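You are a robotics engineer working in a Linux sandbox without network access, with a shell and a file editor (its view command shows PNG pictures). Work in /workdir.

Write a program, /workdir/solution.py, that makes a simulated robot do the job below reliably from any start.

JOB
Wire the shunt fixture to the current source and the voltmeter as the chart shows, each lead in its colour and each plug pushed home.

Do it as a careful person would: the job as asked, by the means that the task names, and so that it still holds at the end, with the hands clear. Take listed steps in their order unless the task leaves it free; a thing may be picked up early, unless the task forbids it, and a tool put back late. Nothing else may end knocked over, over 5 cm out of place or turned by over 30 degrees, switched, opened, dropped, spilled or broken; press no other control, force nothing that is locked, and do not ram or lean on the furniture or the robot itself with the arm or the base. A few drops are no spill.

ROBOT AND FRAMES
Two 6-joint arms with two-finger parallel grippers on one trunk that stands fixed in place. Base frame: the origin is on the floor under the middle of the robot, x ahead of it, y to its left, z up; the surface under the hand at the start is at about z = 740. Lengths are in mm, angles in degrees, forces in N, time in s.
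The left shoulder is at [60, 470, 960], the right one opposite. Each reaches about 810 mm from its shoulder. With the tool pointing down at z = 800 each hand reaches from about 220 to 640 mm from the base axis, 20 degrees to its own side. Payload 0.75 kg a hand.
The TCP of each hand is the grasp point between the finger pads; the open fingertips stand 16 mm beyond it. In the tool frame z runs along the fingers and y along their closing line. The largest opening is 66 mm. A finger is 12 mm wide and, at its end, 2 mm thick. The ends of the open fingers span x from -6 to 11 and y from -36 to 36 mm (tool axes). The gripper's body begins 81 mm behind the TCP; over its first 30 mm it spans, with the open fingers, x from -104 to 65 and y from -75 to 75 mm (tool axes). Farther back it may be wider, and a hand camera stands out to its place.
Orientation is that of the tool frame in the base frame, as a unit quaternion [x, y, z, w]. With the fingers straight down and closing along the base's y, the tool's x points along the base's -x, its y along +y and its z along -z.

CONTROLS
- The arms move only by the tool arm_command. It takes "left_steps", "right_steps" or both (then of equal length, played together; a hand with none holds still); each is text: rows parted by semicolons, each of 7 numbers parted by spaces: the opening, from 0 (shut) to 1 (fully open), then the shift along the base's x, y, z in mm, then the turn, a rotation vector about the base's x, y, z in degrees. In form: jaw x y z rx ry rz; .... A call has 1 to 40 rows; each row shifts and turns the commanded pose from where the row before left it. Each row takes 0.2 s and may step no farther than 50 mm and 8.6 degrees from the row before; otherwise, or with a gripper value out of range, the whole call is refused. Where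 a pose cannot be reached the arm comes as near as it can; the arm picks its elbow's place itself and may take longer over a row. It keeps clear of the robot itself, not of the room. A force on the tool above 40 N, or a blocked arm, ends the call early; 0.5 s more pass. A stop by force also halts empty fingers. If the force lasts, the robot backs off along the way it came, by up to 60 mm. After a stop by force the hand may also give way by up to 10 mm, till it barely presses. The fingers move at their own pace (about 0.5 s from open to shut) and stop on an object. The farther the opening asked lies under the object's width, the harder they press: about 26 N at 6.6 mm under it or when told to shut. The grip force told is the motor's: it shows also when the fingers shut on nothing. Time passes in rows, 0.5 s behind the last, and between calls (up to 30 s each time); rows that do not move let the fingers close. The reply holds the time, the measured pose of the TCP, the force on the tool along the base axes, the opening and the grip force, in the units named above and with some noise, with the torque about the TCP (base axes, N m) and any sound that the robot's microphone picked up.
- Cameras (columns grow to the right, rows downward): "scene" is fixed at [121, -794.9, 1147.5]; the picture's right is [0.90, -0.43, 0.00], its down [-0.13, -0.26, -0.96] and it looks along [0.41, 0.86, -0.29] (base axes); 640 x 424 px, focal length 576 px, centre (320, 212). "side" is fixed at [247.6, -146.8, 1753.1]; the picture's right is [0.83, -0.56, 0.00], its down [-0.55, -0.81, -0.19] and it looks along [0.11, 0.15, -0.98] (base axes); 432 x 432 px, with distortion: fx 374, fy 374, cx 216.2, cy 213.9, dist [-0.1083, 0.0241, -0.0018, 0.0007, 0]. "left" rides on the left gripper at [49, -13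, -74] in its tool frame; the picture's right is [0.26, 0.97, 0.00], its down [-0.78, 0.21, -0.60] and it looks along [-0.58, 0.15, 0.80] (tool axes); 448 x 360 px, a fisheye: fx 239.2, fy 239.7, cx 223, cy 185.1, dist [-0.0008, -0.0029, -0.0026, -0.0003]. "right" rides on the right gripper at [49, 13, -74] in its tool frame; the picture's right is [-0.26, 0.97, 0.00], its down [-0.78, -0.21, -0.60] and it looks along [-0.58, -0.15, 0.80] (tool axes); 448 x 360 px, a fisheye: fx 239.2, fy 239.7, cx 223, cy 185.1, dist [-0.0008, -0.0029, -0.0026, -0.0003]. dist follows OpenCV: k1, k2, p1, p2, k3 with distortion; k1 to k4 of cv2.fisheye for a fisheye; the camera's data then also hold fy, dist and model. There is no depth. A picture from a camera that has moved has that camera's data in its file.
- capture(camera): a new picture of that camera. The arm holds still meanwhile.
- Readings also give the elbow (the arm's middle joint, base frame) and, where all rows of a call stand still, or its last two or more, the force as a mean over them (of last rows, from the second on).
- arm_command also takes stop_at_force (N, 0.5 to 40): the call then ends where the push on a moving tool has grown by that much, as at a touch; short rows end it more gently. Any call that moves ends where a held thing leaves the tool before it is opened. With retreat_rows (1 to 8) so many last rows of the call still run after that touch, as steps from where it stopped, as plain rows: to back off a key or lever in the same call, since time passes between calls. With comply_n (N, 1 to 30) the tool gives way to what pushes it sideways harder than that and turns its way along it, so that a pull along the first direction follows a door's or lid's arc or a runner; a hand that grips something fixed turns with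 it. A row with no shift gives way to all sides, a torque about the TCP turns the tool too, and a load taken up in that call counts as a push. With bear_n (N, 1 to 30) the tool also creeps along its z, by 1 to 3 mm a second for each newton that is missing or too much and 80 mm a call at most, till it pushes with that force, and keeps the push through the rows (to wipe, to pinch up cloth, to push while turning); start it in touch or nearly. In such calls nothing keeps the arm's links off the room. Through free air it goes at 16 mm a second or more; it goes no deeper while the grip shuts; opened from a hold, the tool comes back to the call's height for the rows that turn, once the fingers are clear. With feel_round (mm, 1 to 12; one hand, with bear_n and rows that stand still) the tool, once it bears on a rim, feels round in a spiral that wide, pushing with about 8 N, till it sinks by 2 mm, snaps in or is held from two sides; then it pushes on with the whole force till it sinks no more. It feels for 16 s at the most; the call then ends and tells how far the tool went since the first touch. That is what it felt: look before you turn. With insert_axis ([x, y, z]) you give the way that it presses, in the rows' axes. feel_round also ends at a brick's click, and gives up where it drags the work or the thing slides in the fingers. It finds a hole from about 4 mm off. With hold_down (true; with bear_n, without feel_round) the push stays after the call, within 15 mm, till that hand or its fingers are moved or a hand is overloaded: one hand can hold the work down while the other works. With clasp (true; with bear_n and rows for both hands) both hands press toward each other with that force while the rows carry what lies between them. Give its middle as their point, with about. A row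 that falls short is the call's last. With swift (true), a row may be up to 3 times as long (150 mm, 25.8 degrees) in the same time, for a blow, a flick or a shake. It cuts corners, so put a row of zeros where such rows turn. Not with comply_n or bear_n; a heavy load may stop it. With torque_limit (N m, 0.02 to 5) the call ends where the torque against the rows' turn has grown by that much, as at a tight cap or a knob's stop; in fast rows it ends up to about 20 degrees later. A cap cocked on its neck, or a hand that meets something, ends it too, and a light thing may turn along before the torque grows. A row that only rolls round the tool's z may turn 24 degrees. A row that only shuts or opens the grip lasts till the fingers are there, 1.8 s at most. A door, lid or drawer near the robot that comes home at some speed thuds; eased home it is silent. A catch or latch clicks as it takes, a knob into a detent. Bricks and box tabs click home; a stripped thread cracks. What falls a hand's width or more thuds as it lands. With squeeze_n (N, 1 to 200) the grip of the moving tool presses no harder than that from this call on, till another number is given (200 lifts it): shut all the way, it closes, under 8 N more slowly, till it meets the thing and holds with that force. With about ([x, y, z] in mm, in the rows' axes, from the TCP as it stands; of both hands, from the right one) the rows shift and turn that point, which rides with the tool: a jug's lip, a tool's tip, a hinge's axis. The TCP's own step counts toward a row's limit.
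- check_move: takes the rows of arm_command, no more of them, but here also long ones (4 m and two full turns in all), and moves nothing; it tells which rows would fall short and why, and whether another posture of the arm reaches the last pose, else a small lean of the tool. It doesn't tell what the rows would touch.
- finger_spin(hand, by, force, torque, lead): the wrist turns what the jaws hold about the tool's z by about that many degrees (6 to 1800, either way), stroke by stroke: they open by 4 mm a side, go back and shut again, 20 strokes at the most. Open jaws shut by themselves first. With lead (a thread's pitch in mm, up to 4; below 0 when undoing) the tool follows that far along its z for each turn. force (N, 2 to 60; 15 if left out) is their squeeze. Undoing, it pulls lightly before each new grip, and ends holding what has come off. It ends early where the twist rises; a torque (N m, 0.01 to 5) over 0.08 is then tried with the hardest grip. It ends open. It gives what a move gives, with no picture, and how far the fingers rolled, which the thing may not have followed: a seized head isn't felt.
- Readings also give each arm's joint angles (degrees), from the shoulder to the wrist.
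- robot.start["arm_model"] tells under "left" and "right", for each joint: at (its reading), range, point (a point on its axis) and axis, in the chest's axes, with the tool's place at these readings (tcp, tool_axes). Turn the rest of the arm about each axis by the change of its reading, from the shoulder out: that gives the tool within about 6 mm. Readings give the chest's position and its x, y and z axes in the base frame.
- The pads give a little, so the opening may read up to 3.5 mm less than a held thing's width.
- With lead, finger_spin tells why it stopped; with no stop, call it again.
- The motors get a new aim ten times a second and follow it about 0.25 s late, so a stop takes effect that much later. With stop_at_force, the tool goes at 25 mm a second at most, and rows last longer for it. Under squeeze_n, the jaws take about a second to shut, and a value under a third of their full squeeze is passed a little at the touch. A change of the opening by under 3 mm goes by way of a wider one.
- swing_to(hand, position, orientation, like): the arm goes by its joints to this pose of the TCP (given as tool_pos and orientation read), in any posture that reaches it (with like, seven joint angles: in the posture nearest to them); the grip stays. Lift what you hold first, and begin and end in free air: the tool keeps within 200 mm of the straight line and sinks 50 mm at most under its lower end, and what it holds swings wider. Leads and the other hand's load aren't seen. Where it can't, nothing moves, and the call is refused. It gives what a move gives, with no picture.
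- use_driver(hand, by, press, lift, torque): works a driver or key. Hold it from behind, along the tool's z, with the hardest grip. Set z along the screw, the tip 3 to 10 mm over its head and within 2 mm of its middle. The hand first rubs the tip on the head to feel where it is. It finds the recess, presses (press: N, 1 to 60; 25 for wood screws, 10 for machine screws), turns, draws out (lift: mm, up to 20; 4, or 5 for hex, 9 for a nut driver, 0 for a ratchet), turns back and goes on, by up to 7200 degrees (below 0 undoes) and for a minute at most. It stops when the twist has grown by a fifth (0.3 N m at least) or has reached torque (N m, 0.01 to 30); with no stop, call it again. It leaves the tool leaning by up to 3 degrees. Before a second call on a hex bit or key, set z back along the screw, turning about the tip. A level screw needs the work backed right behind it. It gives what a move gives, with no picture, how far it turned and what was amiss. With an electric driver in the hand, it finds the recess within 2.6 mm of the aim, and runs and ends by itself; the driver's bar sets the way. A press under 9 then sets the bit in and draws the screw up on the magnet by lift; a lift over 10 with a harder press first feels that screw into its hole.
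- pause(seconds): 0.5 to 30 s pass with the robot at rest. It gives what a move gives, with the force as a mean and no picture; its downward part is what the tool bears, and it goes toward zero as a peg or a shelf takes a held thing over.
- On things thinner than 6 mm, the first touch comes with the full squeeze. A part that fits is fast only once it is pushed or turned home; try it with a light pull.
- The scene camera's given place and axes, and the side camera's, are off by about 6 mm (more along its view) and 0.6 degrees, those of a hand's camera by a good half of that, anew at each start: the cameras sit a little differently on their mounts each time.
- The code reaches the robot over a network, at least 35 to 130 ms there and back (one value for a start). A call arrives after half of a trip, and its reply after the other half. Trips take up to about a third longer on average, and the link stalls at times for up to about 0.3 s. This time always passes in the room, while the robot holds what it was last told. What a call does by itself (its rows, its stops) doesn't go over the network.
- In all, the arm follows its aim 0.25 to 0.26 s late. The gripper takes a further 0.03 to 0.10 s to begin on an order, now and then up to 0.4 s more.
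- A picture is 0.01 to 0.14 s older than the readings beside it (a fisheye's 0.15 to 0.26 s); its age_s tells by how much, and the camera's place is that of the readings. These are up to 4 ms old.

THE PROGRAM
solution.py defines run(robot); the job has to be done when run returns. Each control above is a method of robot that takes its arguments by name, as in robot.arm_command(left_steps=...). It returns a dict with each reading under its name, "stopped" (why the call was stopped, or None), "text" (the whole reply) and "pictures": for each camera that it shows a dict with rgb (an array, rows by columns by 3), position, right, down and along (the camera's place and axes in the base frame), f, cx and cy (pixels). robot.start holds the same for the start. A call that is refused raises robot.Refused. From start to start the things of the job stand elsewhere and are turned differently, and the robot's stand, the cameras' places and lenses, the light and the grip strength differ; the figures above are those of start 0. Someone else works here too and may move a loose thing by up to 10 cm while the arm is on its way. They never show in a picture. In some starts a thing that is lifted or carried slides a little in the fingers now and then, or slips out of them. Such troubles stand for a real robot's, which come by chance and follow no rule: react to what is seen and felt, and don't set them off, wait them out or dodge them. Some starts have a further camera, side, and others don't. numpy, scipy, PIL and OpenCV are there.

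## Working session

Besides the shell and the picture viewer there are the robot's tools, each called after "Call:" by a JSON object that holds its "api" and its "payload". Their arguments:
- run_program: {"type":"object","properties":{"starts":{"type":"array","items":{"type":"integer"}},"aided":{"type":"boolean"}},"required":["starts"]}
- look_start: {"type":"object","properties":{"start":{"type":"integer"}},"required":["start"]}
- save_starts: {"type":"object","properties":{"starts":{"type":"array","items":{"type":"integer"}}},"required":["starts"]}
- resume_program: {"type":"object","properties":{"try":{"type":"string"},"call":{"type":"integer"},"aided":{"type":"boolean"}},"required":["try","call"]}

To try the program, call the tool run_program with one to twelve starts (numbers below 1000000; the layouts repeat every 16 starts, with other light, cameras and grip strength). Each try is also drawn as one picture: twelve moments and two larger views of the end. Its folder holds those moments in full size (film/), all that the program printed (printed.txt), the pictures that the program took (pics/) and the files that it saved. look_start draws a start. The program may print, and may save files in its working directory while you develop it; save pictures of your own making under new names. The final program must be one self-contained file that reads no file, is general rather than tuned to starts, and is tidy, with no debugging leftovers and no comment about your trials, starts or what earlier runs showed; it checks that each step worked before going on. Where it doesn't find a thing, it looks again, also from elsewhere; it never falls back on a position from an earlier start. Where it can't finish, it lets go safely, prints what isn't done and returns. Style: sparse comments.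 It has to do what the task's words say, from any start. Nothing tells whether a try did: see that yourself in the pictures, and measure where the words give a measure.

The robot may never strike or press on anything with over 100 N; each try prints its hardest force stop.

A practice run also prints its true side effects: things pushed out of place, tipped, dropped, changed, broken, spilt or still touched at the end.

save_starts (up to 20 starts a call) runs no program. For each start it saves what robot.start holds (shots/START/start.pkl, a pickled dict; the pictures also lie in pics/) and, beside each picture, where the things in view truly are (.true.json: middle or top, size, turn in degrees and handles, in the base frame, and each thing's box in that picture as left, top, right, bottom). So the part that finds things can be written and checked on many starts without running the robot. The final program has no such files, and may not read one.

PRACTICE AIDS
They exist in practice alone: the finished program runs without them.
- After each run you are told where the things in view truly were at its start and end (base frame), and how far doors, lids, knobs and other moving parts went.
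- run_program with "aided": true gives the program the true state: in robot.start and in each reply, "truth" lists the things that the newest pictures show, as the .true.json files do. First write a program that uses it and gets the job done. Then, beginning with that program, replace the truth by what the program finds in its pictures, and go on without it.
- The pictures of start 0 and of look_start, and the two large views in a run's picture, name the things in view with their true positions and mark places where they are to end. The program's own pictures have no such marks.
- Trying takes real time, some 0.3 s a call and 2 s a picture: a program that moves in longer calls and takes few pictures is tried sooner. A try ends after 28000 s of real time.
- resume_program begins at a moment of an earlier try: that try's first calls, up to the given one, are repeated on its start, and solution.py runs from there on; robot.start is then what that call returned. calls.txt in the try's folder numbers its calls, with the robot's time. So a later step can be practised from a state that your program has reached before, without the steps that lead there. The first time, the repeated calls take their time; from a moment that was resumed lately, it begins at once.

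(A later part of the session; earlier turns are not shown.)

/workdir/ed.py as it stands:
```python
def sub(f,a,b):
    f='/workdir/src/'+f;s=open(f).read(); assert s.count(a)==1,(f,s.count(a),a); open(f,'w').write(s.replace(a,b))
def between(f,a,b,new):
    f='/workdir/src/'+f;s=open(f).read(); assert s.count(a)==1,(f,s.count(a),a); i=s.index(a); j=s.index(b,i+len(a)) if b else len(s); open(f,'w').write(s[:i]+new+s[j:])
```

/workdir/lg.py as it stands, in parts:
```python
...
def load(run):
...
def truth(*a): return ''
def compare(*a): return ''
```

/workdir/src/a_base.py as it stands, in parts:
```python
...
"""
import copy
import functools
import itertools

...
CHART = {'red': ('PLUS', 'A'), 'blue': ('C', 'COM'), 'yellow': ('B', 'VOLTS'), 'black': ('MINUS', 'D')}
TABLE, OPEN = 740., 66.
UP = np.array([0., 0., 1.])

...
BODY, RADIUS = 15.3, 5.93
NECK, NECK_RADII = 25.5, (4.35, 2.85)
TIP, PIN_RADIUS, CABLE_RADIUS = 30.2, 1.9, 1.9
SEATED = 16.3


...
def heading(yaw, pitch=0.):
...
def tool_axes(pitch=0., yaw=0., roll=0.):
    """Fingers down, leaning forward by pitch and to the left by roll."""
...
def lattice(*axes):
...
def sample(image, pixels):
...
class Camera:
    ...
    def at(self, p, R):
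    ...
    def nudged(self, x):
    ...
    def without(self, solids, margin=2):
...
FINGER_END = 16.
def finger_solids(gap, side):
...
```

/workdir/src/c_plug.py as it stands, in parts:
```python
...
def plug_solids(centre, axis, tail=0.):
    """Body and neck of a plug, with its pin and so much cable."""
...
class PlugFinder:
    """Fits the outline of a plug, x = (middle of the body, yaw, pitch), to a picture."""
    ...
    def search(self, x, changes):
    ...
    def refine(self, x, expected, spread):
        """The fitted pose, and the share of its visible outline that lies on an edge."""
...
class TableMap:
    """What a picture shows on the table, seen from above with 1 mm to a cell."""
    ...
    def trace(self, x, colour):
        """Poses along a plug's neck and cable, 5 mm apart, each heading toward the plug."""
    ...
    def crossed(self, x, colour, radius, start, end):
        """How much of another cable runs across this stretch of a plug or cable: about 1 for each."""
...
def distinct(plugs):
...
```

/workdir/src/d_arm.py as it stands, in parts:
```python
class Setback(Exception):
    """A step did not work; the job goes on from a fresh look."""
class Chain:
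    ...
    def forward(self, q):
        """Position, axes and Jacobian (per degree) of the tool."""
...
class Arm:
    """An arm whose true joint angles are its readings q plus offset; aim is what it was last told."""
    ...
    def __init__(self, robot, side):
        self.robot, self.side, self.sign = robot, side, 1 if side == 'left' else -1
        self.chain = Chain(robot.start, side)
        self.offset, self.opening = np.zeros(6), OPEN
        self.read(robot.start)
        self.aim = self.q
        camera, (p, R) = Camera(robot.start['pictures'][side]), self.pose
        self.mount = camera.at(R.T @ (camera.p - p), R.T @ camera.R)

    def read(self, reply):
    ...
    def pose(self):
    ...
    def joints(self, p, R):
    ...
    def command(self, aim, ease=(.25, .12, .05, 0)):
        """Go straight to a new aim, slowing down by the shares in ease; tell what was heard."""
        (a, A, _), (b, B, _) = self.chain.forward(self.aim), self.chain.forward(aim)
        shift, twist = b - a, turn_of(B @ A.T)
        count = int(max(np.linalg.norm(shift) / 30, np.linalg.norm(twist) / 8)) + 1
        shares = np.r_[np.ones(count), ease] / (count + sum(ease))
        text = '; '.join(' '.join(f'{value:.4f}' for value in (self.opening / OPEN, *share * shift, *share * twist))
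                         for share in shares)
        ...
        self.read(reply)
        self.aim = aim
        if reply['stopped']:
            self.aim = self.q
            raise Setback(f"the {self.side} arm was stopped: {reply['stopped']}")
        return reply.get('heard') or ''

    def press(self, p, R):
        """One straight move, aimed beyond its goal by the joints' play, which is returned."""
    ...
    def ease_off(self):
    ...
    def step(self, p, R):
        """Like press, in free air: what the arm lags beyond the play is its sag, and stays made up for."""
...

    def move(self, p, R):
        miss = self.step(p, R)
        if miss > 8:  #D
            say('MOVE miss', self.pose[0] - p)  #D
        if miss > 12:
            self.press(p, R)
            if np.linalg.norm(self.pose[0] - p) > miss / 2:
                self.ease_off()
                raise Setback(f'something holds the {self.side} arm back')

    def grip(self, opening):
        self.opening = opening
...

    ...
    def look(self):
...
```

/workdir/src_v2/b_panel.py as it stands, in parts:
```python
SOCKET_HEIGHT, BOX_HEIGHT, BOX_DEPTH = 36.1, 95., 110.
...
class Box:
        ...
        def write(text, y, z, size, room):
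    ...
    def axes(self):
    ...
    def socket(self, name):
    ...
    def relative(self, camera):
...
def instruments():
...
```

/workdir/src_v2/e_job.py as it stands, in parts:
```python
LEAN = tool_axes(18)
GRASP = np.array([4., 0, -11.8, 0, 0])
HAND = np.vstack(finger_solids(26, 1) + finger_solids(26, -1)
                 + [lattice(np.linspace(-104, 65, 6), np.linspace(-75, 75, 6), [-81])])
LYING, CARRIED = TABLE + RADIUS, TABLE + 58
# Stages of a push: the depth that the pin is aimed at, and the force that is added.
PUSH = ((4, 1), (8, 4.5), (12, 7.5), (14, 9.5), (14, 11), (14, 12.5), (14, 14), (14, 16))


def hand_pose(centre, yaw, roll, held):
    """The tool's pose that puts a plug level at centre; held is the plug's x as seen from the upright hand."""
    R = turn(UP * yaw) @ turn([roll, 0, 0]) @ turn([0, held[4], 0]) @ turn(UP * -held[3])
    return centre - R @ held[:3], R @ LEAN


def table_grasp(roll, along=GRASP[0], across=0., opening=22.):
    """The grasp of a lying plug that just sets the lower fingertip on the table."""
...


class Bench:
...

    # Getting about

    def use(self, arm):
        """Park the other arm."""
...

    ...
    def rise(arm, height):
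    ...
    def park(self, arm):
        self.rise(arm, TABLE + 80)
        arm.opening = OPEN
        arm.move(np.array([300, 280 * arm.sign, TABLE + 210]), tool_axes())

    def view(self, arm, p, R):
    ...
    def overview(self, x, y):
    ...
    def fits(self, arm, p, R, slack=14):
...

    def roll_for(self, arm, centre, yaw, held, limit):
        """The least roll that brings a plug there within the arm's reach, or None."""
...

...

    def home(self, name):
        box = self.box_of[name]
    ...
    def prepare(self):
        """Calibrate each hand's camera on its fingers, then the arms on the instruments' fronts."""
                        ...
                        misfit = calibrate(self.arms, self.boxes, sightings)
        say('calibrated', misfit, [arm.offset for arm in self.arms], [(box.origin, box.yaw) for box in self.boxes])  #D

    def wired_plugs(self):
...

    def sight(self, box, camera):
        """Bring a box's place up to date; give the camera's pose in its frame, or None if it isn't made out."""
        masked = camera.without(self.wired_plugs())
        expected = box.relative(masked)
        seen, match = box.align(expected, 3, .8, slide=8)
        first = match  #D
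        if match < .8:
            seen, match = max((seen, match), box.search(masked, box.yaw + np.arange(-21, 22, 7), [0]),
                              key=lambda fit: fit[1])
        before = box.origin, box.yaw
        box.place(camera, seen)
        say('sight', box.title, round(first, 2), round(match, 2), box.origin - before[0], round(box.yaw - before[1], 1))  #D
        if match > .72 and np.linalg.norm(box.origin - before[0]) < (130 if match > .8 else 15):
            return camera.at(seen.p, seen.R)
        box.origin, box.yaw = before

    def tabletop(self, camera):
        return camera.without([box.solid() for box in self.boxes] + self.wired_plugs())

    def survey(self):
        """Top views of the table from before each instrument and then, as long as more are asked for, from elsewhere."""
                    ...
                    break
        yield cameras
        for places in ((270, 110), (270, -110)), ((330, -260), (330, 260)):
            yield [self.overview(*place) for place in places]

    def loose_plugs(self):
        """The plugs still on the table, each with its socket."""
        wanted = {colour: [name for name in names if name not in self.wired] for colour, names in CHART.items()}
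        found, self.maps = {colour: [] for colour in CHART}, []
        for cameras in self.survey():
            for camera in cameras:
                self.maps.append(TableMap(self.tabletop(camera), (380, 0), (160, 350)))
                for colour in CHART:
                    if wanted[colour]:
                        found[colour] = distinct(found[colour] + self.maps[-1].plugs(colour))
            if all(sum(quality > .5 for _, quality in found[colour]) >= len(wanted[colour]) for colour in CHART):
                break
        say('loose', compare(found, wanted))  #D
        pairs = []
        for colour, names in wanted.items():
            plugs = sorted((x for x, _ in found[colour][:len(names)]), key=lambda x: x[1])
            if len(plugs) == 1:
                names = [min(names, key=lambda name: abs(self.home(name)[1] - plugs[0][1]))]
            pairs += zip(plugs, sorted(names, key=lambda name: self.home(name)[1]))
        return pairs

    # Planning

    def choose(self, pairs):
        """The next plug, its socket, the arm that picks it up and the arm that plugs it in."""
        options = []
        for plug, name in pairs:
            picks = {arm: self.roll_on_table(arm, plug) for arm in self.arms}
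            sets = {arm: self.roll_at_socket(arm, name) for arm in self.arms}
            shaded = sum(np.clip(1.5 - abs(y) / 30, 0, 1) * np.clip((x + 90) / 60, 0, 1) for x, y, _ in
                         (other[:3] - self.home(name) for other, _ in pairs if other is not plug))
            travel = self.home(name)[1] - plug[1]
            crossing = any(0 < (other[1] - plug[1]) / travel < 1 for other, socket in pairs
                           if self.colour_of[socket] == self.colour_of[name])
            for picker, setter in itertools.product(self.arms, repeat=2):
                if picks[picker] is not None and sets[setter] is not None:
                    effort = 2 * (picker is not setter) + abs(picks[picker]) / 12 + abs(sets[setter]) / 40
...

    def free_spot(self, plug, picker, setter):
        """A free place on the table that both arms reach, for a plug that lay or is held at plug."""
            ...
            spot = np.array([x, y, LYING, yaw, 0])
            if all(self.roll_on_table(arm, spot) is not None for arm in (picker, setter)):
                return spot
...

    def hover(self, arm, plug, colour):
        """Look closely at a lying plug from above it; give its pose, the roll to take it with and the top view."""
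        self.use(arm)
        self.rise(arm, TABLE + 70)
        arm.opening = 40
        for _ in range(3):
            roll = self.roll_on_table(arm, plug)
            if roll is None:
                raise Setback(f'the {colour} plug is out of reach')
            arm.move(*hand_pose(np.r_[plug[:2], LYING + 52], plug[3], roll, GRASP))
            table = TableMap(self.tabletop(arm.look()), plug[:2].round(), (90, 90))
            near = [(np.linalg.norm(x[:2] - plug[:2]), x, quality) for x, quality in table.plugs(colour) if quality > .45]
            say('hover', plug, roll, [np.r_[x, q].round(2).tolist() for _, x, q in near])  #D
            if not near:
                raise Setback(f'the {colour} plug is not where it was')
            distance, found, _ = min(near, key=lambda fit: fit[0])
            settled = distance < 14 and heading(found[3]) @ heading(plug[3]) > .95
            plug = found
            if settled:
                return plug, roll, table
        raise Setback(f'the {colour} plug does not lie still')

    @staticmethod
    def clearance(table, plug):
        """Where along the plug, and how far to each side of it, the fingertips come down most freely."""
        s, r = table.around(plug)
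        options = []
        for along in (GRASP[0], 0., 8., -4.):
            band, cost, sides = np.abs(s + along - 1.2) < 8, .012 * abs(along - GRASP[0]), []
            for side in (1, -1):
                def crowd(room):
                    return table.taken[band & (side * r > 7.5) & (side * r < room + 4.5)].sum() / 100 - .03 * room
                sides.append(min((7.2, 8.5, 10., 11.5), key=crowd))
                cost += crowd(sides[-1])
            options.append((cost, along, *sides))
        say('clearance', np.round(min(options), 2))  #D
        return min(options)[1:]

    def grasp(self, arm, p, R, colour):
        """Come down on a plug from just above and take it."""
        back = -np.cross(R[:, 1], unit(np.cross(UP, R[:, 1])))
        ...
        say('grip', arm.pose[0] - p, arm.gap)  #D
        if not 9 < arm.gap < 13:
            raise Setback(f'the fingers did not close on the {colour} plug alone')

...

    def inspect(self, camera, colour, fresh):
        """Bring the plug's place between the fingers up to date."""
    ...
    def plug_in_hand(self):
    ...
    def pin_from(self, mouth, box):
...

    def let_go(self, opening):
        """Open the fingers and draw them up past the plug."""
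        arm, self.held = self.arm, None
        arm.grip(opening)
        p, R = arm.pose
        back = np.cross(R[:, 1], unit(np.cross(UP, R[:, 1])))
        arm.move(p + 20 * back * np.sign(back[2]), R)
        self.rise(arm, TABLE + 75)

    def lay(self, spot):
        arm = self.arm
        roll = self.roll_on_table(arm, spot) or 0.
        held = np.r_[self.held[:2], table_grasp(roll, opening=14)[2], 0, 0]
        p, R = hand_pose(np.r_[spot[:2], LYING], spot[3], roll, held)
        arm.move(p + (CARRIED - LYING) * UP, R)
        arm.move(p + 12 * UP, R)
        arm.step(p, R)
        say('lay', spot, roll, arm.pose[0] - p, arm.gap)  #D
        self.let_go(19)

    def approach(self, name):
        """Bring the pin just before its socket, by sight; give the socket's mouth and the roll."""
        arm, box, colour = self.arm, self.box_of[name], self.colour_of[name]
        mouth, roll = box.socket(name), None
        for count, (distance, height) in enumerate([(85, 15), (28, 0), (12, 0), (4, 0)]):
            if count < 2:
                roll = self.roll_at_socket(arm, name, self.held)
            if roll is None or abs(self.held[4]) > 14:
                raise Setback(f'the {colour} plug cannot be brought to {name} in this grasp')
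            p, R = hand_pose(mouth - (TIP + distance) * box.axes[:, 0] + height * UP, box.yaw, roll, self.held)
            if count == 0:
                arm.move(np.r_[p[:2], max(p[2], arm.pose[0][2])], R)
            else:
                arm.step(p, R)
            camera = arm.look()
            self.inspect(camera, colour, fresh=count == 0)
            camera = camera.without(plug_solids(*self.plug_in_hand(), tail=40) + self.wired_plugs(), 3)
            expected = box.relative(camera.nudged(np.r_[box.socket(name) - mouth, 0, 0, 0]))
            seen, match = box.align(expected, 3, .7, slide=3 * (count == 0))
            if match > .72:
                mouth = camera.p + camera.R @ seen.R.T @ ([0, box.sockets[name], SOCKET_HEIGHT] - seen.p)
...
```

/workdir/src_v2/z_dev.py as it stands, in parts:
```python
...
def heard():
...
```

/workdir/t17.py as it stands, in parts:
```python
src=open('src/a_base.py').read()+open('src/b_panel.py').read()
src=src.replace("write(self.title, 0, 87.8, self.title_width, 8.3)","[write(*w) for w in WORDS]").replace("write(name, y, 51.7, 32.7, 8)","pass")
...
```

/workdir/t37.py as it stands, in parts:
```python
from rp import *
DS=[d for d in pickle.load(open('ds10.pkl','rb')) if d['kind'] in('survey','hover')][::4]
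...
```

```bash
cd /workdir && python3 - <<'E'
from ed import *
sub('a_base.py',"import copy\nimport functools\n","import collections\nimport contextlib\nimport copy\nimport functools\n")
sub('a_base.py',"TABLE, OPEN = 740., 66.\n","""COLOUR = {name: colour for colour, names in CHART.items() for name in names}
MATE = {name: other for names in CHART.values() for name, other in (names, names[::-1])}
TABLE, OPEN = 740., 66.
""")
sub('a_base.py',"SEATED = 16.3\n","SEATED, CABLE_LENGTH = 16.3, 355.\n")
between('d_arm.py',"    def move(self, p, R):","    def grip(","""    def move(self, p, R):
        start, miss = self.pose, self.step(p, R)
        if miss > 8:  #D
            say('MOVE miss', self.pose[0] - p)  #D
        if miss > 8 and self.step(p, R) > max(12, .6 * miss):
            self.step(*start)
            raise Setback(f'something holds the {self.side} arm back')

""")
sub('d_arm.py',"""by the shares in ease; tell what was heard.""","""by the shares in ease.""")
sub('d_arm.py',"""        self.aim = aim
        if reply['stopped']:""","""        self.aim = aim
        self.heard += reply.get('heard') or ''
        if reply.get('heard'):  #D
            say('heard', reply['heard'])  #D
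        if reply['stopped']:""")
sub('d_arm.py',"""        return reply.get('heard') or ''
""","")
sub('d_arm.py',"self.offset, self.opening = np.zeros(6), OPEN","self.offset, self.opening, self.heard = np.zeros(6), OPEN, ''")

between('e_job.py',"LEAN = tool_axes(18)","def hand_pose","""LEAN = tool_axes(18)
GRASP = np.array([4., 0, -11.8, 0, 0])
HAND = np.vstack(finger_solids(26, 1) + finger_solids(26, -1)
                 + [lattice(np.linspace(-104, 65, 6), np.linspace(-75, 75, 6), [-81])])
FINGERTIPS = np.vstack([lattice(np.linspace(-1.2 - .36 * d, 8.4 + .2 * d, 4), np.linspace(-1, 1, 9) * (13.4 + .42 * d),
                                [FINGER_END - d]) for d in range(0, 55, 6)])
LYING, CARRIED = TABLE + RADIUS, TABLE + 62
# Rolls of the hand to try, as the slack that the arm must keep and the largest roll.
TABLE_ROLLS, SOCKET_ROLLS, LAST_ROLLS = ((24, 6), (14, 12)), ((24, 10), (14, 22)), ((8, 26),)
# Stages of a push: the depth that the pin is aimed at, and the force that is added.
PUSH = ((4, 1), (8, 4.5), (12, 7.5), (14, 9.5), (14, 11), (14, 12.5), (14, 14), (14, 16))


""")
between('e_job.py',"def table_grasp","    # Getting about","""def table_grasp(roll, across=0., opening=22.):
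    \"\"\"The grasp of a place on the table that just sets the lower fingertip down.\"\"\"
    lower = opening / 2 + 2.4 - np.sign(roll) * across
    return np.array([0, across, GRASP[2] - lower * abs(np.sin(np.radians(roll))), 0, 0])


def behind(plug, distance):
    return plug - distance * np.r_[heading(plug[3]), 0, 0]


def cable_between(a, b):
    \"\"\"Roughly where the cable between two plugs runs, as seen from above.\"\"\"
    t = np.linspace(0, 1, 60)[:, None]
    weights = [1, 3, 3, 1] * t ** np.arange(4) * (1 - t) ** np.arange(4)[::-1]
    for bow in range(60, 330, 5):
        path = weights @ np.array([behind(a, NECK), behind(a, bow), behind(b, bow), behind(b, NECK)])[:, :2]
        if np.linalg.norm(np.diff(path, axis=0), axis=1).sum() > CABLE_LENGTH:
            break
    return path


class Bench:
    def __init__(self, robot):
        self.arms = [Arm(robot, side) for side in ('left', 'right')]
        self.boxes = instruments()
        self.box_of = {name: box for box in self.boxes for name in box.sockets}
        self.wired, self.snapped, self.bad_grasps, self.maps = set(), set(), [], []
        self.attempts, self.reseats = collections.Counter(), collections.Counter()
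        self.arm, self.held, self.outline, self.prepared = None, None, 0., False

""")
sub('e_job.py',"""        self.rise(arm, TABLE + 80)
""","""        self.rise(arm, TABLE + 90)
""")
between('e_job.py',"    def roll_for(self","    def home(self","""    def roll_for(self, arm, centre, yaw, held, choices):
        \"\"\"The least roll that brings a plug there within the arm's reach, or None.\"\"\"
        for slack, limit in choices:
            for roll in sorted(np.arange(-limit, limit + 1, 2.), key=abs):
                if abs(yaw) < 140 and self.fits(arm, *hand_pose(centre, yaw, roll, held), slack):
                    return roll
        return None

    def roll_on_table(self, arm, place):
        return self.roll_for(arm, np.r_[place[:2], LYING], place[3], table_grasp(0), TABLE_ROLLS)

    def roll_at_socket(self, arm, name, held=GRASP, choices=SOCKET_ROLLS + LAST_ROLLS):
        return self.roll_for(arm, self.home(name), self.box_of[name].yaw, held, choices)

    def stance(self, arm, plug):
        \"\"\"How far behind a lying plug's middle the arm reaches down, and with what roll; or None.\"\"\"
        for back in (GRASP[0], 8, 21, 35, 50, 65):
            roll = self.roll_on_table(arm, behind(plug, back))
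            if roll is not None:
                return back, roll
        return None

    def from_plugs(self, points, names):
        \"\"\"Places of points as seen from the plugs in these sockets, x counted from just behind their necks.\"\"\"
        places = [(points - self.home(name)) @ self.box_of[name].axes + [NECK + 8, 0, 0] for name in names]
        return np.reshape(places, (-1, 3)).T

    def blocked(self, p, R, names):
        x, y, z = self.from_plugs(p + FINGERTIPS @ R.T, names)
        return np.any((x > 0) & (np.hypot(y, z) < RADIUS + 1))

    def overhang(self, plug, names):
        \"\"\"How far a lying plug reaches in under the plugs in these sockets.\"\"\"
        x, y, _ = self.from_plugs(plug[:3] + np.outer([-BODY, 0, BODY, TIP], heading(plug[3])), names)
        return x[np.abs(y) < 15].max(initial=0)

""")
sub('e_job.py',"""        say('calibrated', misfit""","""        self.prepared = True
        say('calibrated', misfit""")
between('e_job.py',"    def sight(self, box, camera):","    def tabletop(","""    def sight(self, box, camera):
        \"\"\"Bring a box's place up to date; give the camera's pose in its frame, or None if it isn't made out.\"\"\"
        def align():
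            return box.align(box.relative(camera.without(self.wired_plugs())), 3, .8, slide=8)

        before, (seen, match) = (box.origin, box.yaw), align()
        first = match  #D
        if match < .8:
            box.place(camera, box.search(camera, box.yaw + np.arange(-21, 22, 7), [0])[0])
            seen, match = max((seen, match), align(), key=lambda fit: fit[1])
        box.place(camera, seen)
        say('sight', box.title, round(first, 2), round(match, 2), box.origin - before[0], round(box.yaw - before[1], 1))  #D
        if match > .72 and np.linalg.norm(box.origin - before[0]) < (130 if match > .78 else 15):
            return camera.at(seen.p, seen.R)
        box.origin, box.yaw = before
        return None

""")
between('e_job.py',"        yield cameras\n","    def free_spot(","""        yield cameras
        yield [self.overview(270, y) for y in (110, -110)]
        yield [self.view(self.arms[int(y < 0)], [x - 140, y, TABLE + 90], tool_axes(35))
               for x, y, _ in sorted((box.origin for box in self.boxes), key=lambda origin: origin[1])]
        yield [self.overview(330, y) for y in (260, -260)]

    def loose_plugs(self):
        \"\"\"The plugs still on the table, by the socket that each is to go to.\"\"\"
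        wanted = {colour: [name for name in names if name not in self.wired] for colour, names in CHART.items()}
        found, self.maps = {colour: [] for colour in CHART}, []
        for cameras in self.survey():
            sides = [box.origin[1] + k * (box.width / 2 + 40) for box in self.boxes for k in (-1, 1)]
            for camera in cameras:
                self.maps.append(TableMap(self.tabletop(camera), (380, 0), (160, 350)))
                for colour in filter(wanted.get, CHART):
                    found[colour] = distinct(found[colour] + [(x, quality - .3 * (not min(sides) < x[1] < max(sides)))
                                                              for x, quality in self.maps[-1].plugs(colour)])
            if all(sum(quality > .55 for _, quality in found[colour]) >= len(wanted[colour]) for colour in CHART):
                break
        say('loose', compare(found, wanted))  #D
        plugs = {}
        for colour, names in wanted.items():
            ends = sorted((x for x, quality in found[colour][:len(names)] if quality > .35), key=lambda x: x[1])
            if len(ends) == 1:
                names = [min(names, key=lambda name: abs(self.home(name)[1] - ends[0][1]))]
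            plugs.update(zip(sorted(names, key=lambda name: self.home(name)[1]), ends))
        return plugs

    # Planning

    def choose(self, plugs):
        \"\"\"The socket to wire next, the arm that picks its plug up and the arm that plugs it in.

        The order is sought that least buries the plugs still to come under wired plugs and their cables.
        \"\"\"
        def travel(name):
            return self.home(name)[1] - plugs[name][1]

        def end(name, wired):
            if name in wired:
                return np.r_[self.home(name), self.box_of[name].yaw, 0]
            pivot = 50 * np.tanh(travel(MATE[name]) / 80) if MATE[name] in wired - self.wired else 0
            return plugs[name] - [0, 0, 0, pivot, 0]

        def of_lead(name, wired):
            return wired & {name, MATE[name]}

        @functools.cache
        def hindrance(name, own, other, others):
            \"\"\"How much the wired plug other, with its cable, is in the way of a plug.\"\"\"
            plug = end(name, own)
            cost = 6. * self.blocked(*hand_pose(plug[:3], plug[3], 0, GRASP), [other]) + (self.overhang(plug, [other]) > 0)
            if MATE[other] in others or MATE[other] in plugs:
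                path = cable_between(end(other, others), end(MATE[other], others))
                spread = 11 + .12 * np.linalg.norm(path[:, None] - path[[0, -1]], axis=-1).min(1)
                body = plug[:2] + np.outer([-14, 0, 14], heading(plug[3])[:2])
                near = np.exp(-.5 * (np.linalg.norm(path - body[:, None], axis=-1) / spread) ** 2)
                cost += 5 * near.max(1).mean() / len(others)
            return cost

        @functools.cache
        def ways(name, own):
            options, mate = [], MATE[name]
            stances = {arm: self.stance(arm, end(name, own)) for arm in self.arms}
            rolls = {arm: self.roll_at_socket(arm, name) for arm in self.arms}
            cost = 0.
            if mate in plugs and mate not in own:
                crosses = 0 < (plugs[mate][1] - plugs[name][1]) / travel(name) < 1
                cost = 5 * np.exp(-(travel(name) / 60) ** 2) + 2 * crosses
            for picker, setter in itertools.product(self.arms, repeat=2):
                if stances[picker] and rolls[setter] is not None:
                    back, roll = stances[picker]
                    effort = min(back - GRASP[0], 17) / 3 + back / 50 + abs(roll) / 24 + (rolls[setter] / 15) ** 2
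                    options.append((cost + effort, picker, setter))
            return options

        @functools.cache
        def plan(wired):
            options = []
            for name in sorted(plugs.keys() - wired):
                own = of_lead(name, wired)
                cost = plan(wired | {name})[0] - 100 + sum(hindrance(name, own, other, of_lead(other, wired))
                                                           for other in wired - own)
                if wired == self.wired:
                    cost += 3 * max(self.attempts[name] - 1, 0)
                options += [(cost + effort + (picker is not setter) * (1 + .35 * len(wired)), name, picker, setter)
                            for effort, picker, setter in ways(name, own)]
            return min(options, key=lambda option: option[0], default=(0, None, None, None))

        _, name, picker, setter = plan(frozenset(self.wired))
        w, text = frozenset(self.wired), []  #D
        while plan(w)[1]:  #D
            c, n, a, b = plan(w); w = w | {n}; text.append('%s(%s%s %.1f)' % (n, a.side[0], b.side[0], c - plan(w)[0] + 100))  #D
        say('plan', *text)  #D
        if name is None:
            raise Setback('no plug is in sight and within reach')
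        return name, picker, setter

""")
sub('e_job.py',"""            if all(self.roll_on_table(arm, spot) is not None for arm in (picker, setter)):""",
"""            if all(self.roll_on_table(arm, behind(spot, GRASP[0])) is not None for arm in (picker, setter)):""")
between('e_job.py',"    def hover(self","    def inspect(","""    def hover(self, arm, plug, colour):
        \"\"\"Look closely at a lying plug from above it; give its pose and the top view.\"\"\"
        self.use(arm)
        self.rise(arm, TABLE + 90)
        arm.opening = 40
        for count in range(3):
            stance = self.stance(arm, plug)
            if not stance:
                raise Setback(f'the {colour} plug is out of reach')
            p, R = hand_pose(np.r_[behind(plug, stance[0])[:2], LYING + 52], plug[3], stance[1], table_grasp(0))
            if count == 0:
                arm.move(p + 28 * UP, R)
            arm.move(p, R)
            table = TableMap(self.tabletop(arm.look()), plug[:2].round(), (90, 90))
            near = [(np.linalg.norm(x[:2] - plug[:2]) - 40 * quality, x) for x, quality in table.plugs(colour, [plug]) if quality > .42]
            say('hover', plug, stance, [np.r_[x, (np.linalg.norm(x[:2] - plug[:2]) - d) / 40].round(2).tolist() for d, x in near])  #D
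            if not near:
                raise Setback(f'the {colour} plug is not where it was')
            plug, before = min(near, key=lambda fit: fit[0])[1], plug
            if np.linalg.norm(plug[:2] - before[:2]) < 14 and heading(plug[3]) @ heading(before[3]) > .95:
                return plug, table
        raise Setback(f'the {colour} plug does not lie still')

    def best_grasp(self, arm, table, plug, colour):
        \"\"\"Where to take a lying plug: by its body if that is free and in reach, or else by its neck or cable.\"\"\"
        places = [(behind(plug, back), back, RADIUS, .012 * abs(back - GRASP[0])) for back in (4, 0, 8, -4)]
        for i, place in enumerate(table.trace(plug, colour)[:12]):
            paint = sample(table.paint[colour], (place[None, :3] - table.corner)[:, 1::-1])[0]
            places.append((place, 21 + 5 * i, CABLE_RADIUS if i > 1 else NECK_RADII[i], 1.4 + .03 * i + 3 * (1 - paint)))
        options = []
        for place, back, radius, cost in places:
            crowd, left, right = table.clearance(place, colour, radius)
            cost += crowd + sum(1.5 * np.exp(-((place[:2] - bad) ** 2).sum() / 50) for bad in self.bad_grasps)
            options.append((cost, place, back, left, right))
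        for cost, place, back, left, right in sorted(options, key=lambda option: option[0]):
            roll = self.roll_on_table(arm, place)
            if roll is not None and cost < 4.5:
                held = table_grasp(roll, (right - left) / 2, left + right)
                p, R = hand_pose(np.r_[place[:2], LYING], place[3], roll, held)
                if not self.blocked(p, R, self.wired):
                    say('grasp', 'cost %.2f' % cost, 'back', back, 'roll', roll, 'room %.1f %.1f' % (left, right))  #D
                    return place, p, R, left + right, np.r_[back, 0, held[2], 0, 0]
        raise Setback(f'the fingers cannot get at the {colour} plug')

    @staticmethod
    def grasp(arm, p, R, opening, widths):
        \"\"\"Come down with the fingers shut, so that they part the cables overhead; then open them and take hold.\"\"\"
        arm.grip(1)
        for height in (42, 26, 15):
            arm.step(p + R @ LEAN.T @ [-height / 2, 0, height], R)
        say('over', arm.pose[0] - p - R @ LEAN.T @ [-7.5, 0, 15])  #D
        arm.grip(opening)
        arm.press(p - .7 * UP, R)
        high = arm.pose[0][2] - p[2]
        if high > 1.5:
            arm.press(p - (.7 + min(high, 4)) * UP, R)
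        high = arm.pose[0][2] - p[2]
        say('down', arm.pose[0] - p, arm.gap)  #D
        arm.ease_off()
        if high > 3.5:
            raise Setback('something lies in the way of the fingers')
        arm.grip(0)
        say('grip', arm.pose[0] - p, arm.gap)  #D
        if not widths[0] < arm.gap < widths[1]:
            raise Setback('the fingers did not close on the lead alone')

    def pick(self, arm, plug, colour):
        \"\"\"Lift a plug; tell whether it is held by its body.\"\"\"
        plug, table = self.hover(arm, plug, colour)
        place, p, R, opening, held = self.best_grasp(arm, table, plug, colour)
        by_body = held[0] < BODY
        self.bad_grasps.append(place[:2])
        self.grasp(arm, p, R, opening, BODY_GAP if by_body else LEAD_GAP)
        self.bad_grasps.pop()
        self.held = held
        draw = np.zeros(5)
        if table.crossed(plug, colour, RADIUS, 6 - held[0], TIP + 2) > .5 > table.crossed(place, colour, RADIUS, -45, -7):
            draw = behind(place, min(TIP + held[0], 60)) - place
        draw[0] -= self.overhang(plug + draw, self.wired)
        p = p + draw[:3] + UP
        if draw.any() and self.fits(arm, p, R, 8) and not self.blocked(p, R, self.wired):
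            say('slide out', draw[:2])  #D
            arm.press(p, R)
        self.rise(arm, CARRIED - held[2])
        if arm.gap < LEAD_GAP[0]:
            raise Setback(f'the {colour} lead slipped out')
        return by_body

""")
sub('e_job.py',"LYING, CARRIED = TABLE + RADIUS, TABLE + 62\n","LYING, CARRIED = TABLE + RADIUS, TABLE + 62\nBODY_GAP, LEAD_GAP = (9, 13), (1.5, 9.5)\n")
sub('e_job.py',"""        if not 9 < arm.gap < 13:
            raise Setback(f'the {colour} plug slipped out')""","""        if not BODY_GAP[0] < arm.gap < BODY_GAP[1]:
            raise Setback(f'the {colour} plug slipped')""")
between('e_job.py',"    def let_go(self",None,"""    def let_go(self, opening):
        \"\"\"Open the fingers and draw them up past the plug.\"\"\"
        arm, self.held = self.arm, None
        arm.grip(opening)
        p, R = arm.pose
        arm.step(p + R @ LEAN.T @ [0, 0, 20], R)
        self.rise(arm, TABLE + 75)

    def lay(self, spot):
        arm = self.arm
        roll = self.roll_on_table(arm, behind(spot, self.held[0])) or 0.
        p, R = hand_pose(np.r_[behind(spot, self.held[0])[:2], LYING], spot[3], roll, table_grasp(roll, opening=14))
        arm.move(p + (CARRIED - LYING) * UP, R)
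        for height in (28, 12):
            arm.step(p + height * UP, R)
        arm.press(p, R)
        say('lay', spot, roll, arm.pose[0] - p, arm.gap)  #D
        arm.ease_off()
        self.let_go(19)

    def approach(self, name):
        \"\"\"Bring the pin just before its socket, by sight; give the socket's mouth and the roll, or None if it is off.\"\"\"
        arm, box, colour = self.arm, self.box_of[name], COLOUR[name]
        mouth, roll = box.socket(name), None
        for count, (distance, height) in enumerate([(85, 15), (28, 0), (12, 0), (4, 0)]):
            if count < 2:
                roll = self.roll_at_socket(arm, name, self.held)
            if roll is None or abs(self.held[4]) > 14:
                raise Setback(f'the {colour} plug cannot be brought to {name} in this grasp')
            p, R = hand_pose(mouth - (TIP + distance) * box.axes[:, 0] + height * UP, box.yaw, roll, self.held)
            if count == 0:
                arm.move(np.r_[p[:2], max(p[2], arm.pose[0][2])], R)
            elif arm.step(p, R) > 6 and count > 1:
                raise Setback(f'the {colour} lead is caught')
            camera = arm.look()
            self.inspect(camera, colour, fresh=count == 0)
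            camera = camera.without(plug_solids(*self.plug_in_hand(), tail=40) + self.wired_plugs(), 3)
            expected = box.relative(camera.nudged(np.r_[box.socket(name) - mouth, 0, 0, 0]))
            seen, match = box.align(expected, 3, .7, slide=3 * (count == 0))
            if match > .72:
                mouth = camera.p + camera.R @ seen.R.T @ ([0, box.sockets[name], SOCKET_HEIGHT] - seen.p)
            elif count < 2 and match < .55:
                raise Setback(f'socket {name} is not where it was')
            say('approach', distance, 'roll', roll, 'match %.2f' % match, 'miss', self.pin_from(mouth, box), 'mouth', mouth - box.socket(name), truth(name))  #D
        return (mouth, roll) if np.hypot(*self.pin_from(mouth, box)[1:]) < 2.5 else None

    def push(self, name, mouth, roll, stages):
        \"\"\"Press the plug along the socket's axis, giving the soft joints the lead that the force takes up.

        Tell whether the pin went in.
        \"\"\"
        arm, box = self.arm, self.box_of[name]
        inward, arm.heard = box.axes[:, 0], ''
        self.snapped.discard(name)
        for depth, force in stages:
            goal = arm.joints(*hand_pose(mouth + (depth - TIP) * inward, box.yaw, roll, self.held))
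            jacobian = arm.chain.forward(goal)[2]
            play = np.clip(np.linalg.solve(jacobian, np.r_[inward, 0, 0, 0]) / .02, -1, 1) * arm.PLAY
            give = np.degrees(jacobian[:3].T @ inward) / 1000 / arm.STIFFNESS
            arm.command(goal + play + give * force)
            reached = self.pin_from(mouth, box)[0]
            say('push', depth, force, self.pin_from(mouth, box), truth(name), arm.heard)  #D
            if 'snap' in arm.heard or reached > 18 or (depth > 4 and reached < 2):
                break
        arm.command(arm.q)
        if 'snap' in arm.heard:
            self.snapped.add(name)
        return reached > 2

    def plug_in(self, name):
        arm, box = self.arm, self.box_of[name]
        for _ in range(3):
            aimed = self.approach(name)
            if aimed and self.push(name, *aimed, PUSH[:-2]):
                break
            say('REDO')  #D
            p, R = arm.pose
            arm.move(p - 30 * box.axes[:, 0], R)
        else:
            raise Setback(f'the pin does not enter socket {name}')
        self.wired.add(name)
        self.reseats[name] = 0
        self.let_go(22)
        self.secure(name)

    def check(self, arm, name):
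        \"\"\"How far a plug stands out of its socket, or None if it is not to be seen there.\"\"\"
        box = self.box_of[name]
        for aside in (0, 14, -14):
            centre = self.home(name) + box.axes @ [-12 - abs(aside), aside, 48]
            roll = self.roll_for(arm, centre, box.yaw, GRASP, SOCKET_ROLLS + LAST_ROLLS)
            seen = roll is not None and self.sight(box, self.view(arm, *hand_pose(centre, box.yaw, roll, GRASP)))
            if seen:
                finder = PlugFinder(seen, COLOUR[name])
                home = np.array([-SEATED, box.sockets[name], SOCKET_HEIGHT, 0, 0])
                x = finder.search(home, lattice(np.arange(-12, 2.1, .5), [-.5, 0, .5], [0], [0], [0]))
                x, quality = finder.refine(x, home, (10, .4, .2, 1, .5))
                say('check', name, x - home, round(quality, 2), truth(name))  #D
                if quality > .3:
                    return home[0] - x[0]
        return None

    def secure(self, name):
        \"\"\"Make sure that a socket holds its plug and that it is home; tell whether that was so at once.\"\"\"
        box = self.box_of[name]
        rolls = {arm: self.roll_at_socket(arm, name) for arm in self.arms}
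        strain = {arm: abs(roll) for arm, roll in rolls.items() if roll is not None}
        arm = self.arm if self.arm in strain else min(strain, key=strain.get, default=self.arm)
        for count in itertools.count():
            out = self.check(arm, name)
            if out is None:
                self.wired.discard(name)
                raise Setback(f'there is no {COLOUR[name]} plug in socket {name}')
            sure = name in self.snapped or self.reseats[name] > 1
            if (sure and out < 2.3) or (self.reseats[name] and out < 1.2):
                return count == 0
            if self.reseats[name] > 4 or not strain:
                raise Setback(f'the plug in socket {name} does not go home')
            self.reseats[name] += 1
            say('RESEAT', name)  #D
            arm = min(strain, key=lambda other: strain[other] + 6 * (other is not arm))
            if arm is not self.arm:
                out = self.check(arm, name) or out
            self.use(arm)
            self.grasp(arm, *hand_pose(self.home(name) - out * box.axes[:, 0], box.yaw, rolls[arm], GRASP), 22, BODY_GAP)
            self.held = GRASP
            try:
                self.push(name, box.socket(name), rolls[arm], PUSH[2:])
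            finally:
                self.let_go(22)

    def put_down(self, at_free_spot):
        arm = self.arm
        p, R = arm.pose
        arm.move(p - [max(p[0] + 95 - min(box.origin[0] for box in self.boxes), 0), 0, 0], R)
        centre, axis = self.plug_in_hand()
        here = np.r_[centre, np.degrees(np.arctan2(axis[1], axis[0])), 0]
        self.rise(arm, CARRIED - self.held[2])
        self.lay(self.free_spot(here, arm, arm) if at_free_spot else here)

    def recover(self):
        \"\"\"Lay down what is in the hand and lift the hand.\"\"\"
        for at_free_spot in (True, False):
            if self.held is not None and self.arm.gap > LEAD_GAP[0]:
                with contextlib.suppress(Setback):
                    self.put_down(at_free_spot)
        for _ in range(3):
            with contextlib.suppress(Setback):
                if self.arm and self.arm.opening < 40:
                    self.let_go(max(self.arm.opening, 19))
                break

    def wire_next(self):
        plugs = self.loose_plugs()
        name, picker, setter = self.choose(plugs)
        plug = plugs[name]
        say('=====', name, plug, picker.side, setter.side)  #D
        self.attempts[name] += 1
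        for _ in range(3):
            if self.pick(picker, plug, COLOUR[name]) and picker is setter:
                return self.plug_in(name)
            plug, picker = self.free_spot(plug, picker, setter), setter
            self.lay(plug)
        raise Setback(f'the {COLOUR[name]} plug cannot be taken by its body')

    def work(self):
        \"\"\"Wire and check everything; give the sockets that are not done.\"\"\"
        checked = set()
        for _ in range(26):
            try:
                if not self.prepared:
                    self.prepare()
                elif len(self.wired) < len(COLOUR):
                    checked.clear()
                    self.wire_next()
                for name in sorted(self.wired - checked, key=lambda name: self.home(name)[1]) * (len(self.wired) == len(COLOUR)):
                    checked = checked | {name} if self.secure(name) else set()
            except Setback as setback:
                print('Trying again:', setback)
                say('SETBACK', setback)  #D
                self.recover()
            if len(checked) == len(COLOUR):
                say('DONE')  #D
                break
        for arm in self.arms:
            with contextlib.suppress(Setback):
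                self.park(arm)
        return [name for name in COLOUR if name not in (checked if len(self.wired) == len(COLOUR) else self.wired)]


def run(robot):
    missing = Bench(robot).work()
    print('Not done: ' + ', '.join(f'the {COLOUR[name]} plug in {name}' for name in missing) if missing
          else 'All eight plugs are home.')
""")
E
python3 build.py; cat > t39.py <<'E'
from rp import *
import json
def say(*a): print(*a)
import builtins
B=Bench(NS(start=load('009_start0')[0][2]))
for s in range(16):
    T={}
    for c in('side','scene','left','right'):
        for t in json.load(open(f'shots/{s}/pics/000_{c}.true.json'))['things']: T[(t['name'],tuple(t['centre']))]=t
    T=list(T.values())
    for b in B.boxes:
        t=[t for t in T if t['name']==b.title.lower()][0];b.yaw=(t['yaw']+180)%180-90;b.origin=np.r_[t['centre'][:2],740]-b.axes@[55,0,0]
    plugs={}
    for c,names in CHART.items():
        P=sorted([t for t in T if t['name']==c+' banana plug'],key=lambda t:t['centre'][1])
        if len(P)!=2: print('missing',c);continue
        for n,t in zip(sorted(names,key=lambda n:B.home(n)[1]),P):
            yaw=(t['yaw']+180)%180-90;plugs[n]=behind(np.r_[t['centre'][:2],746,yaw,0],5)
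    t0=time.time();print(s,end=' ');B.choose(plugs)
print(time.time()-t0)
E
python3 - <<'E'
s=open('/workdir/t39.py').read().replace("from rp import *","exec(open('lg.py').read())")
open('/workdir/t39.py','w').write(s)
E
python3 t39.py
```

```text
1441 linesTraceback (most recent call last):
  File "/workdir/t39.py", line 12, in <module>
    t=[t for t in T if t['name']==b.title.lower()][0];b.yaw=(t['yaw']+180)%180-90;b.origin=np.r_[t['centre'][:2],740]-b.axes@[55,0,0]
      ~~~~~~~~~~~~~~~~~~~~~~~~~~~~~~~~~~~~~~~~~~~~^^^
IndexError: list index out of range
```

```bash
cd /workdir && python3 - <<'E'
s=open('/workdir/t39.py').read()
s=s.replace("""        t=[t for t in T if t['name']==b.title.lower()][0];b.yaw""","""        t=([t for t in T if t['name']==b.title.lower()]+[dict(yaw=-90,centre=[550,{'C':148,'S':-7,'B':-162}[b.title[0]]])])[0];b.yaw""")
open('/workdir/t39.py','w').write(s)
E
python3 t39.py
```

```text
0 plan COM(rr 0.1) C(rr 0.4) A(rr 3.7) D(lr 2.1) PLUS(ll 5.3) MINUS(ll 0.1) B(rr 3.4) VOLTS(rr 0.1)
1 plan B(rr 0.3) VOLTS(rr 0.1) COM(rr 1.3) PLUS(ll 0.3) C(rr 1.3) A(rr 2.9) D(lr 3.3) MINUS(ll 0.1)
2 plan PLUS(ll 0.2) D(lr 1.4) MINUS(ll 0.1) B(rr 0.2) COM(rr 2.2) C(ll 1.4) A(rr 2.0) VOLTS(rr 0.2)
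3 plan COM(rr 0.1) PLUS(ll 0.3) C(rr 0.4) A(rr 1.7) D(lr 4.3) MINUS(ll 0.1) B(rr 1.9) VOLTS(rr 0.1)
4 plan PLUS(rl 1.3) A(rl 1.4) COM(rr 0.2) C(rr 0.9) D(lr 3.7) MINUS(ll 0.1) B(rr 0.3) VOLTS(rr 0.1)
5 plan D(lr 1.1) PLUS(ll 2.3) COM(rr 1.5) MINUS(ll 0.1) B(rr 2.0) C(ll 2.1) A(ll 3.2) VOLTS(rr 2.3)
6 plan D(rr 0.6) PLUS(ll 0.9) B(rr 0.2) VOLTS(rr 0.1) COM(rr 0.9) MINUS(ll 1.5) A(ll 5.6) C(ll 3.6)
7 plan PLUS(rl 1.1) D(lr 1.5) C(rr 4.3) A(rr 1.6) B(rr 0.2) VOLTS(rr 1.9) COM(rr 3.5) MINUS(ll 0.1)
8 plan PLUS(ll 0.2) B(rr 0.2) VOLTS(rr 0.1) COM(rr 3.3) C(ll 2.2) A(rr 2.0) D(lr 4.0) MINUS(ll 0.1)
9 plan D(lr 1.1) B(rr 0.2) COM(rr 1.1) C(ll 0.6) MINUS(ll 0.1) PLUS(ll 5.6) A(rr 1.9) VOLTS(rr 0.1)
10 plan B(rr 0.2) VOLTS(rr 0.1) COM(rr 3.8) PLUS(ll 1.0) C(rr 1.2) A(rr 2.2) D(lr 4.7) MINUS(ll 0.1)
11 plan PLUS(ll 0.2) B(rr 0.3) VOLTS(rr 0.1) COM(rr 0.7) A(rr 1.6) C(ll 4.5) D(lr 3.2) MINUS(ll 0.1)
12 plan PLUS(ll 0.2) D(lr 1.6) MINUS(ll 0.1) B(rr 0.2) COM(rr 2.9) C(rr 0.9) A(rr 2.5) VOLTS(rr 1.3)
13 plan COM(rr 0.1) PLUS(ll 0.1) C(rr 0.5) A(ll 0.9) D(lr 3.6) MINUS(ll 0.1) B(rr 4.6) VOLTS(rr 0.5)
14 plan PLUS(rl 1.1) A(rl 1.4) COM(rr 0.1) C(rr 0.5) D(rr 1.5) MINUS(ll 0.1) B(rr 0.5) VOLTS(rr 0.1)
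15 plan B(rr 0.2) VOLTS(rr 0.1) COM(rr 1.8) PLUS(ll 0.8) A(rr 1.7) C(rr 3.3) D(lr 3.2) MINUS(ll 0.1)
2.287285804748535
```

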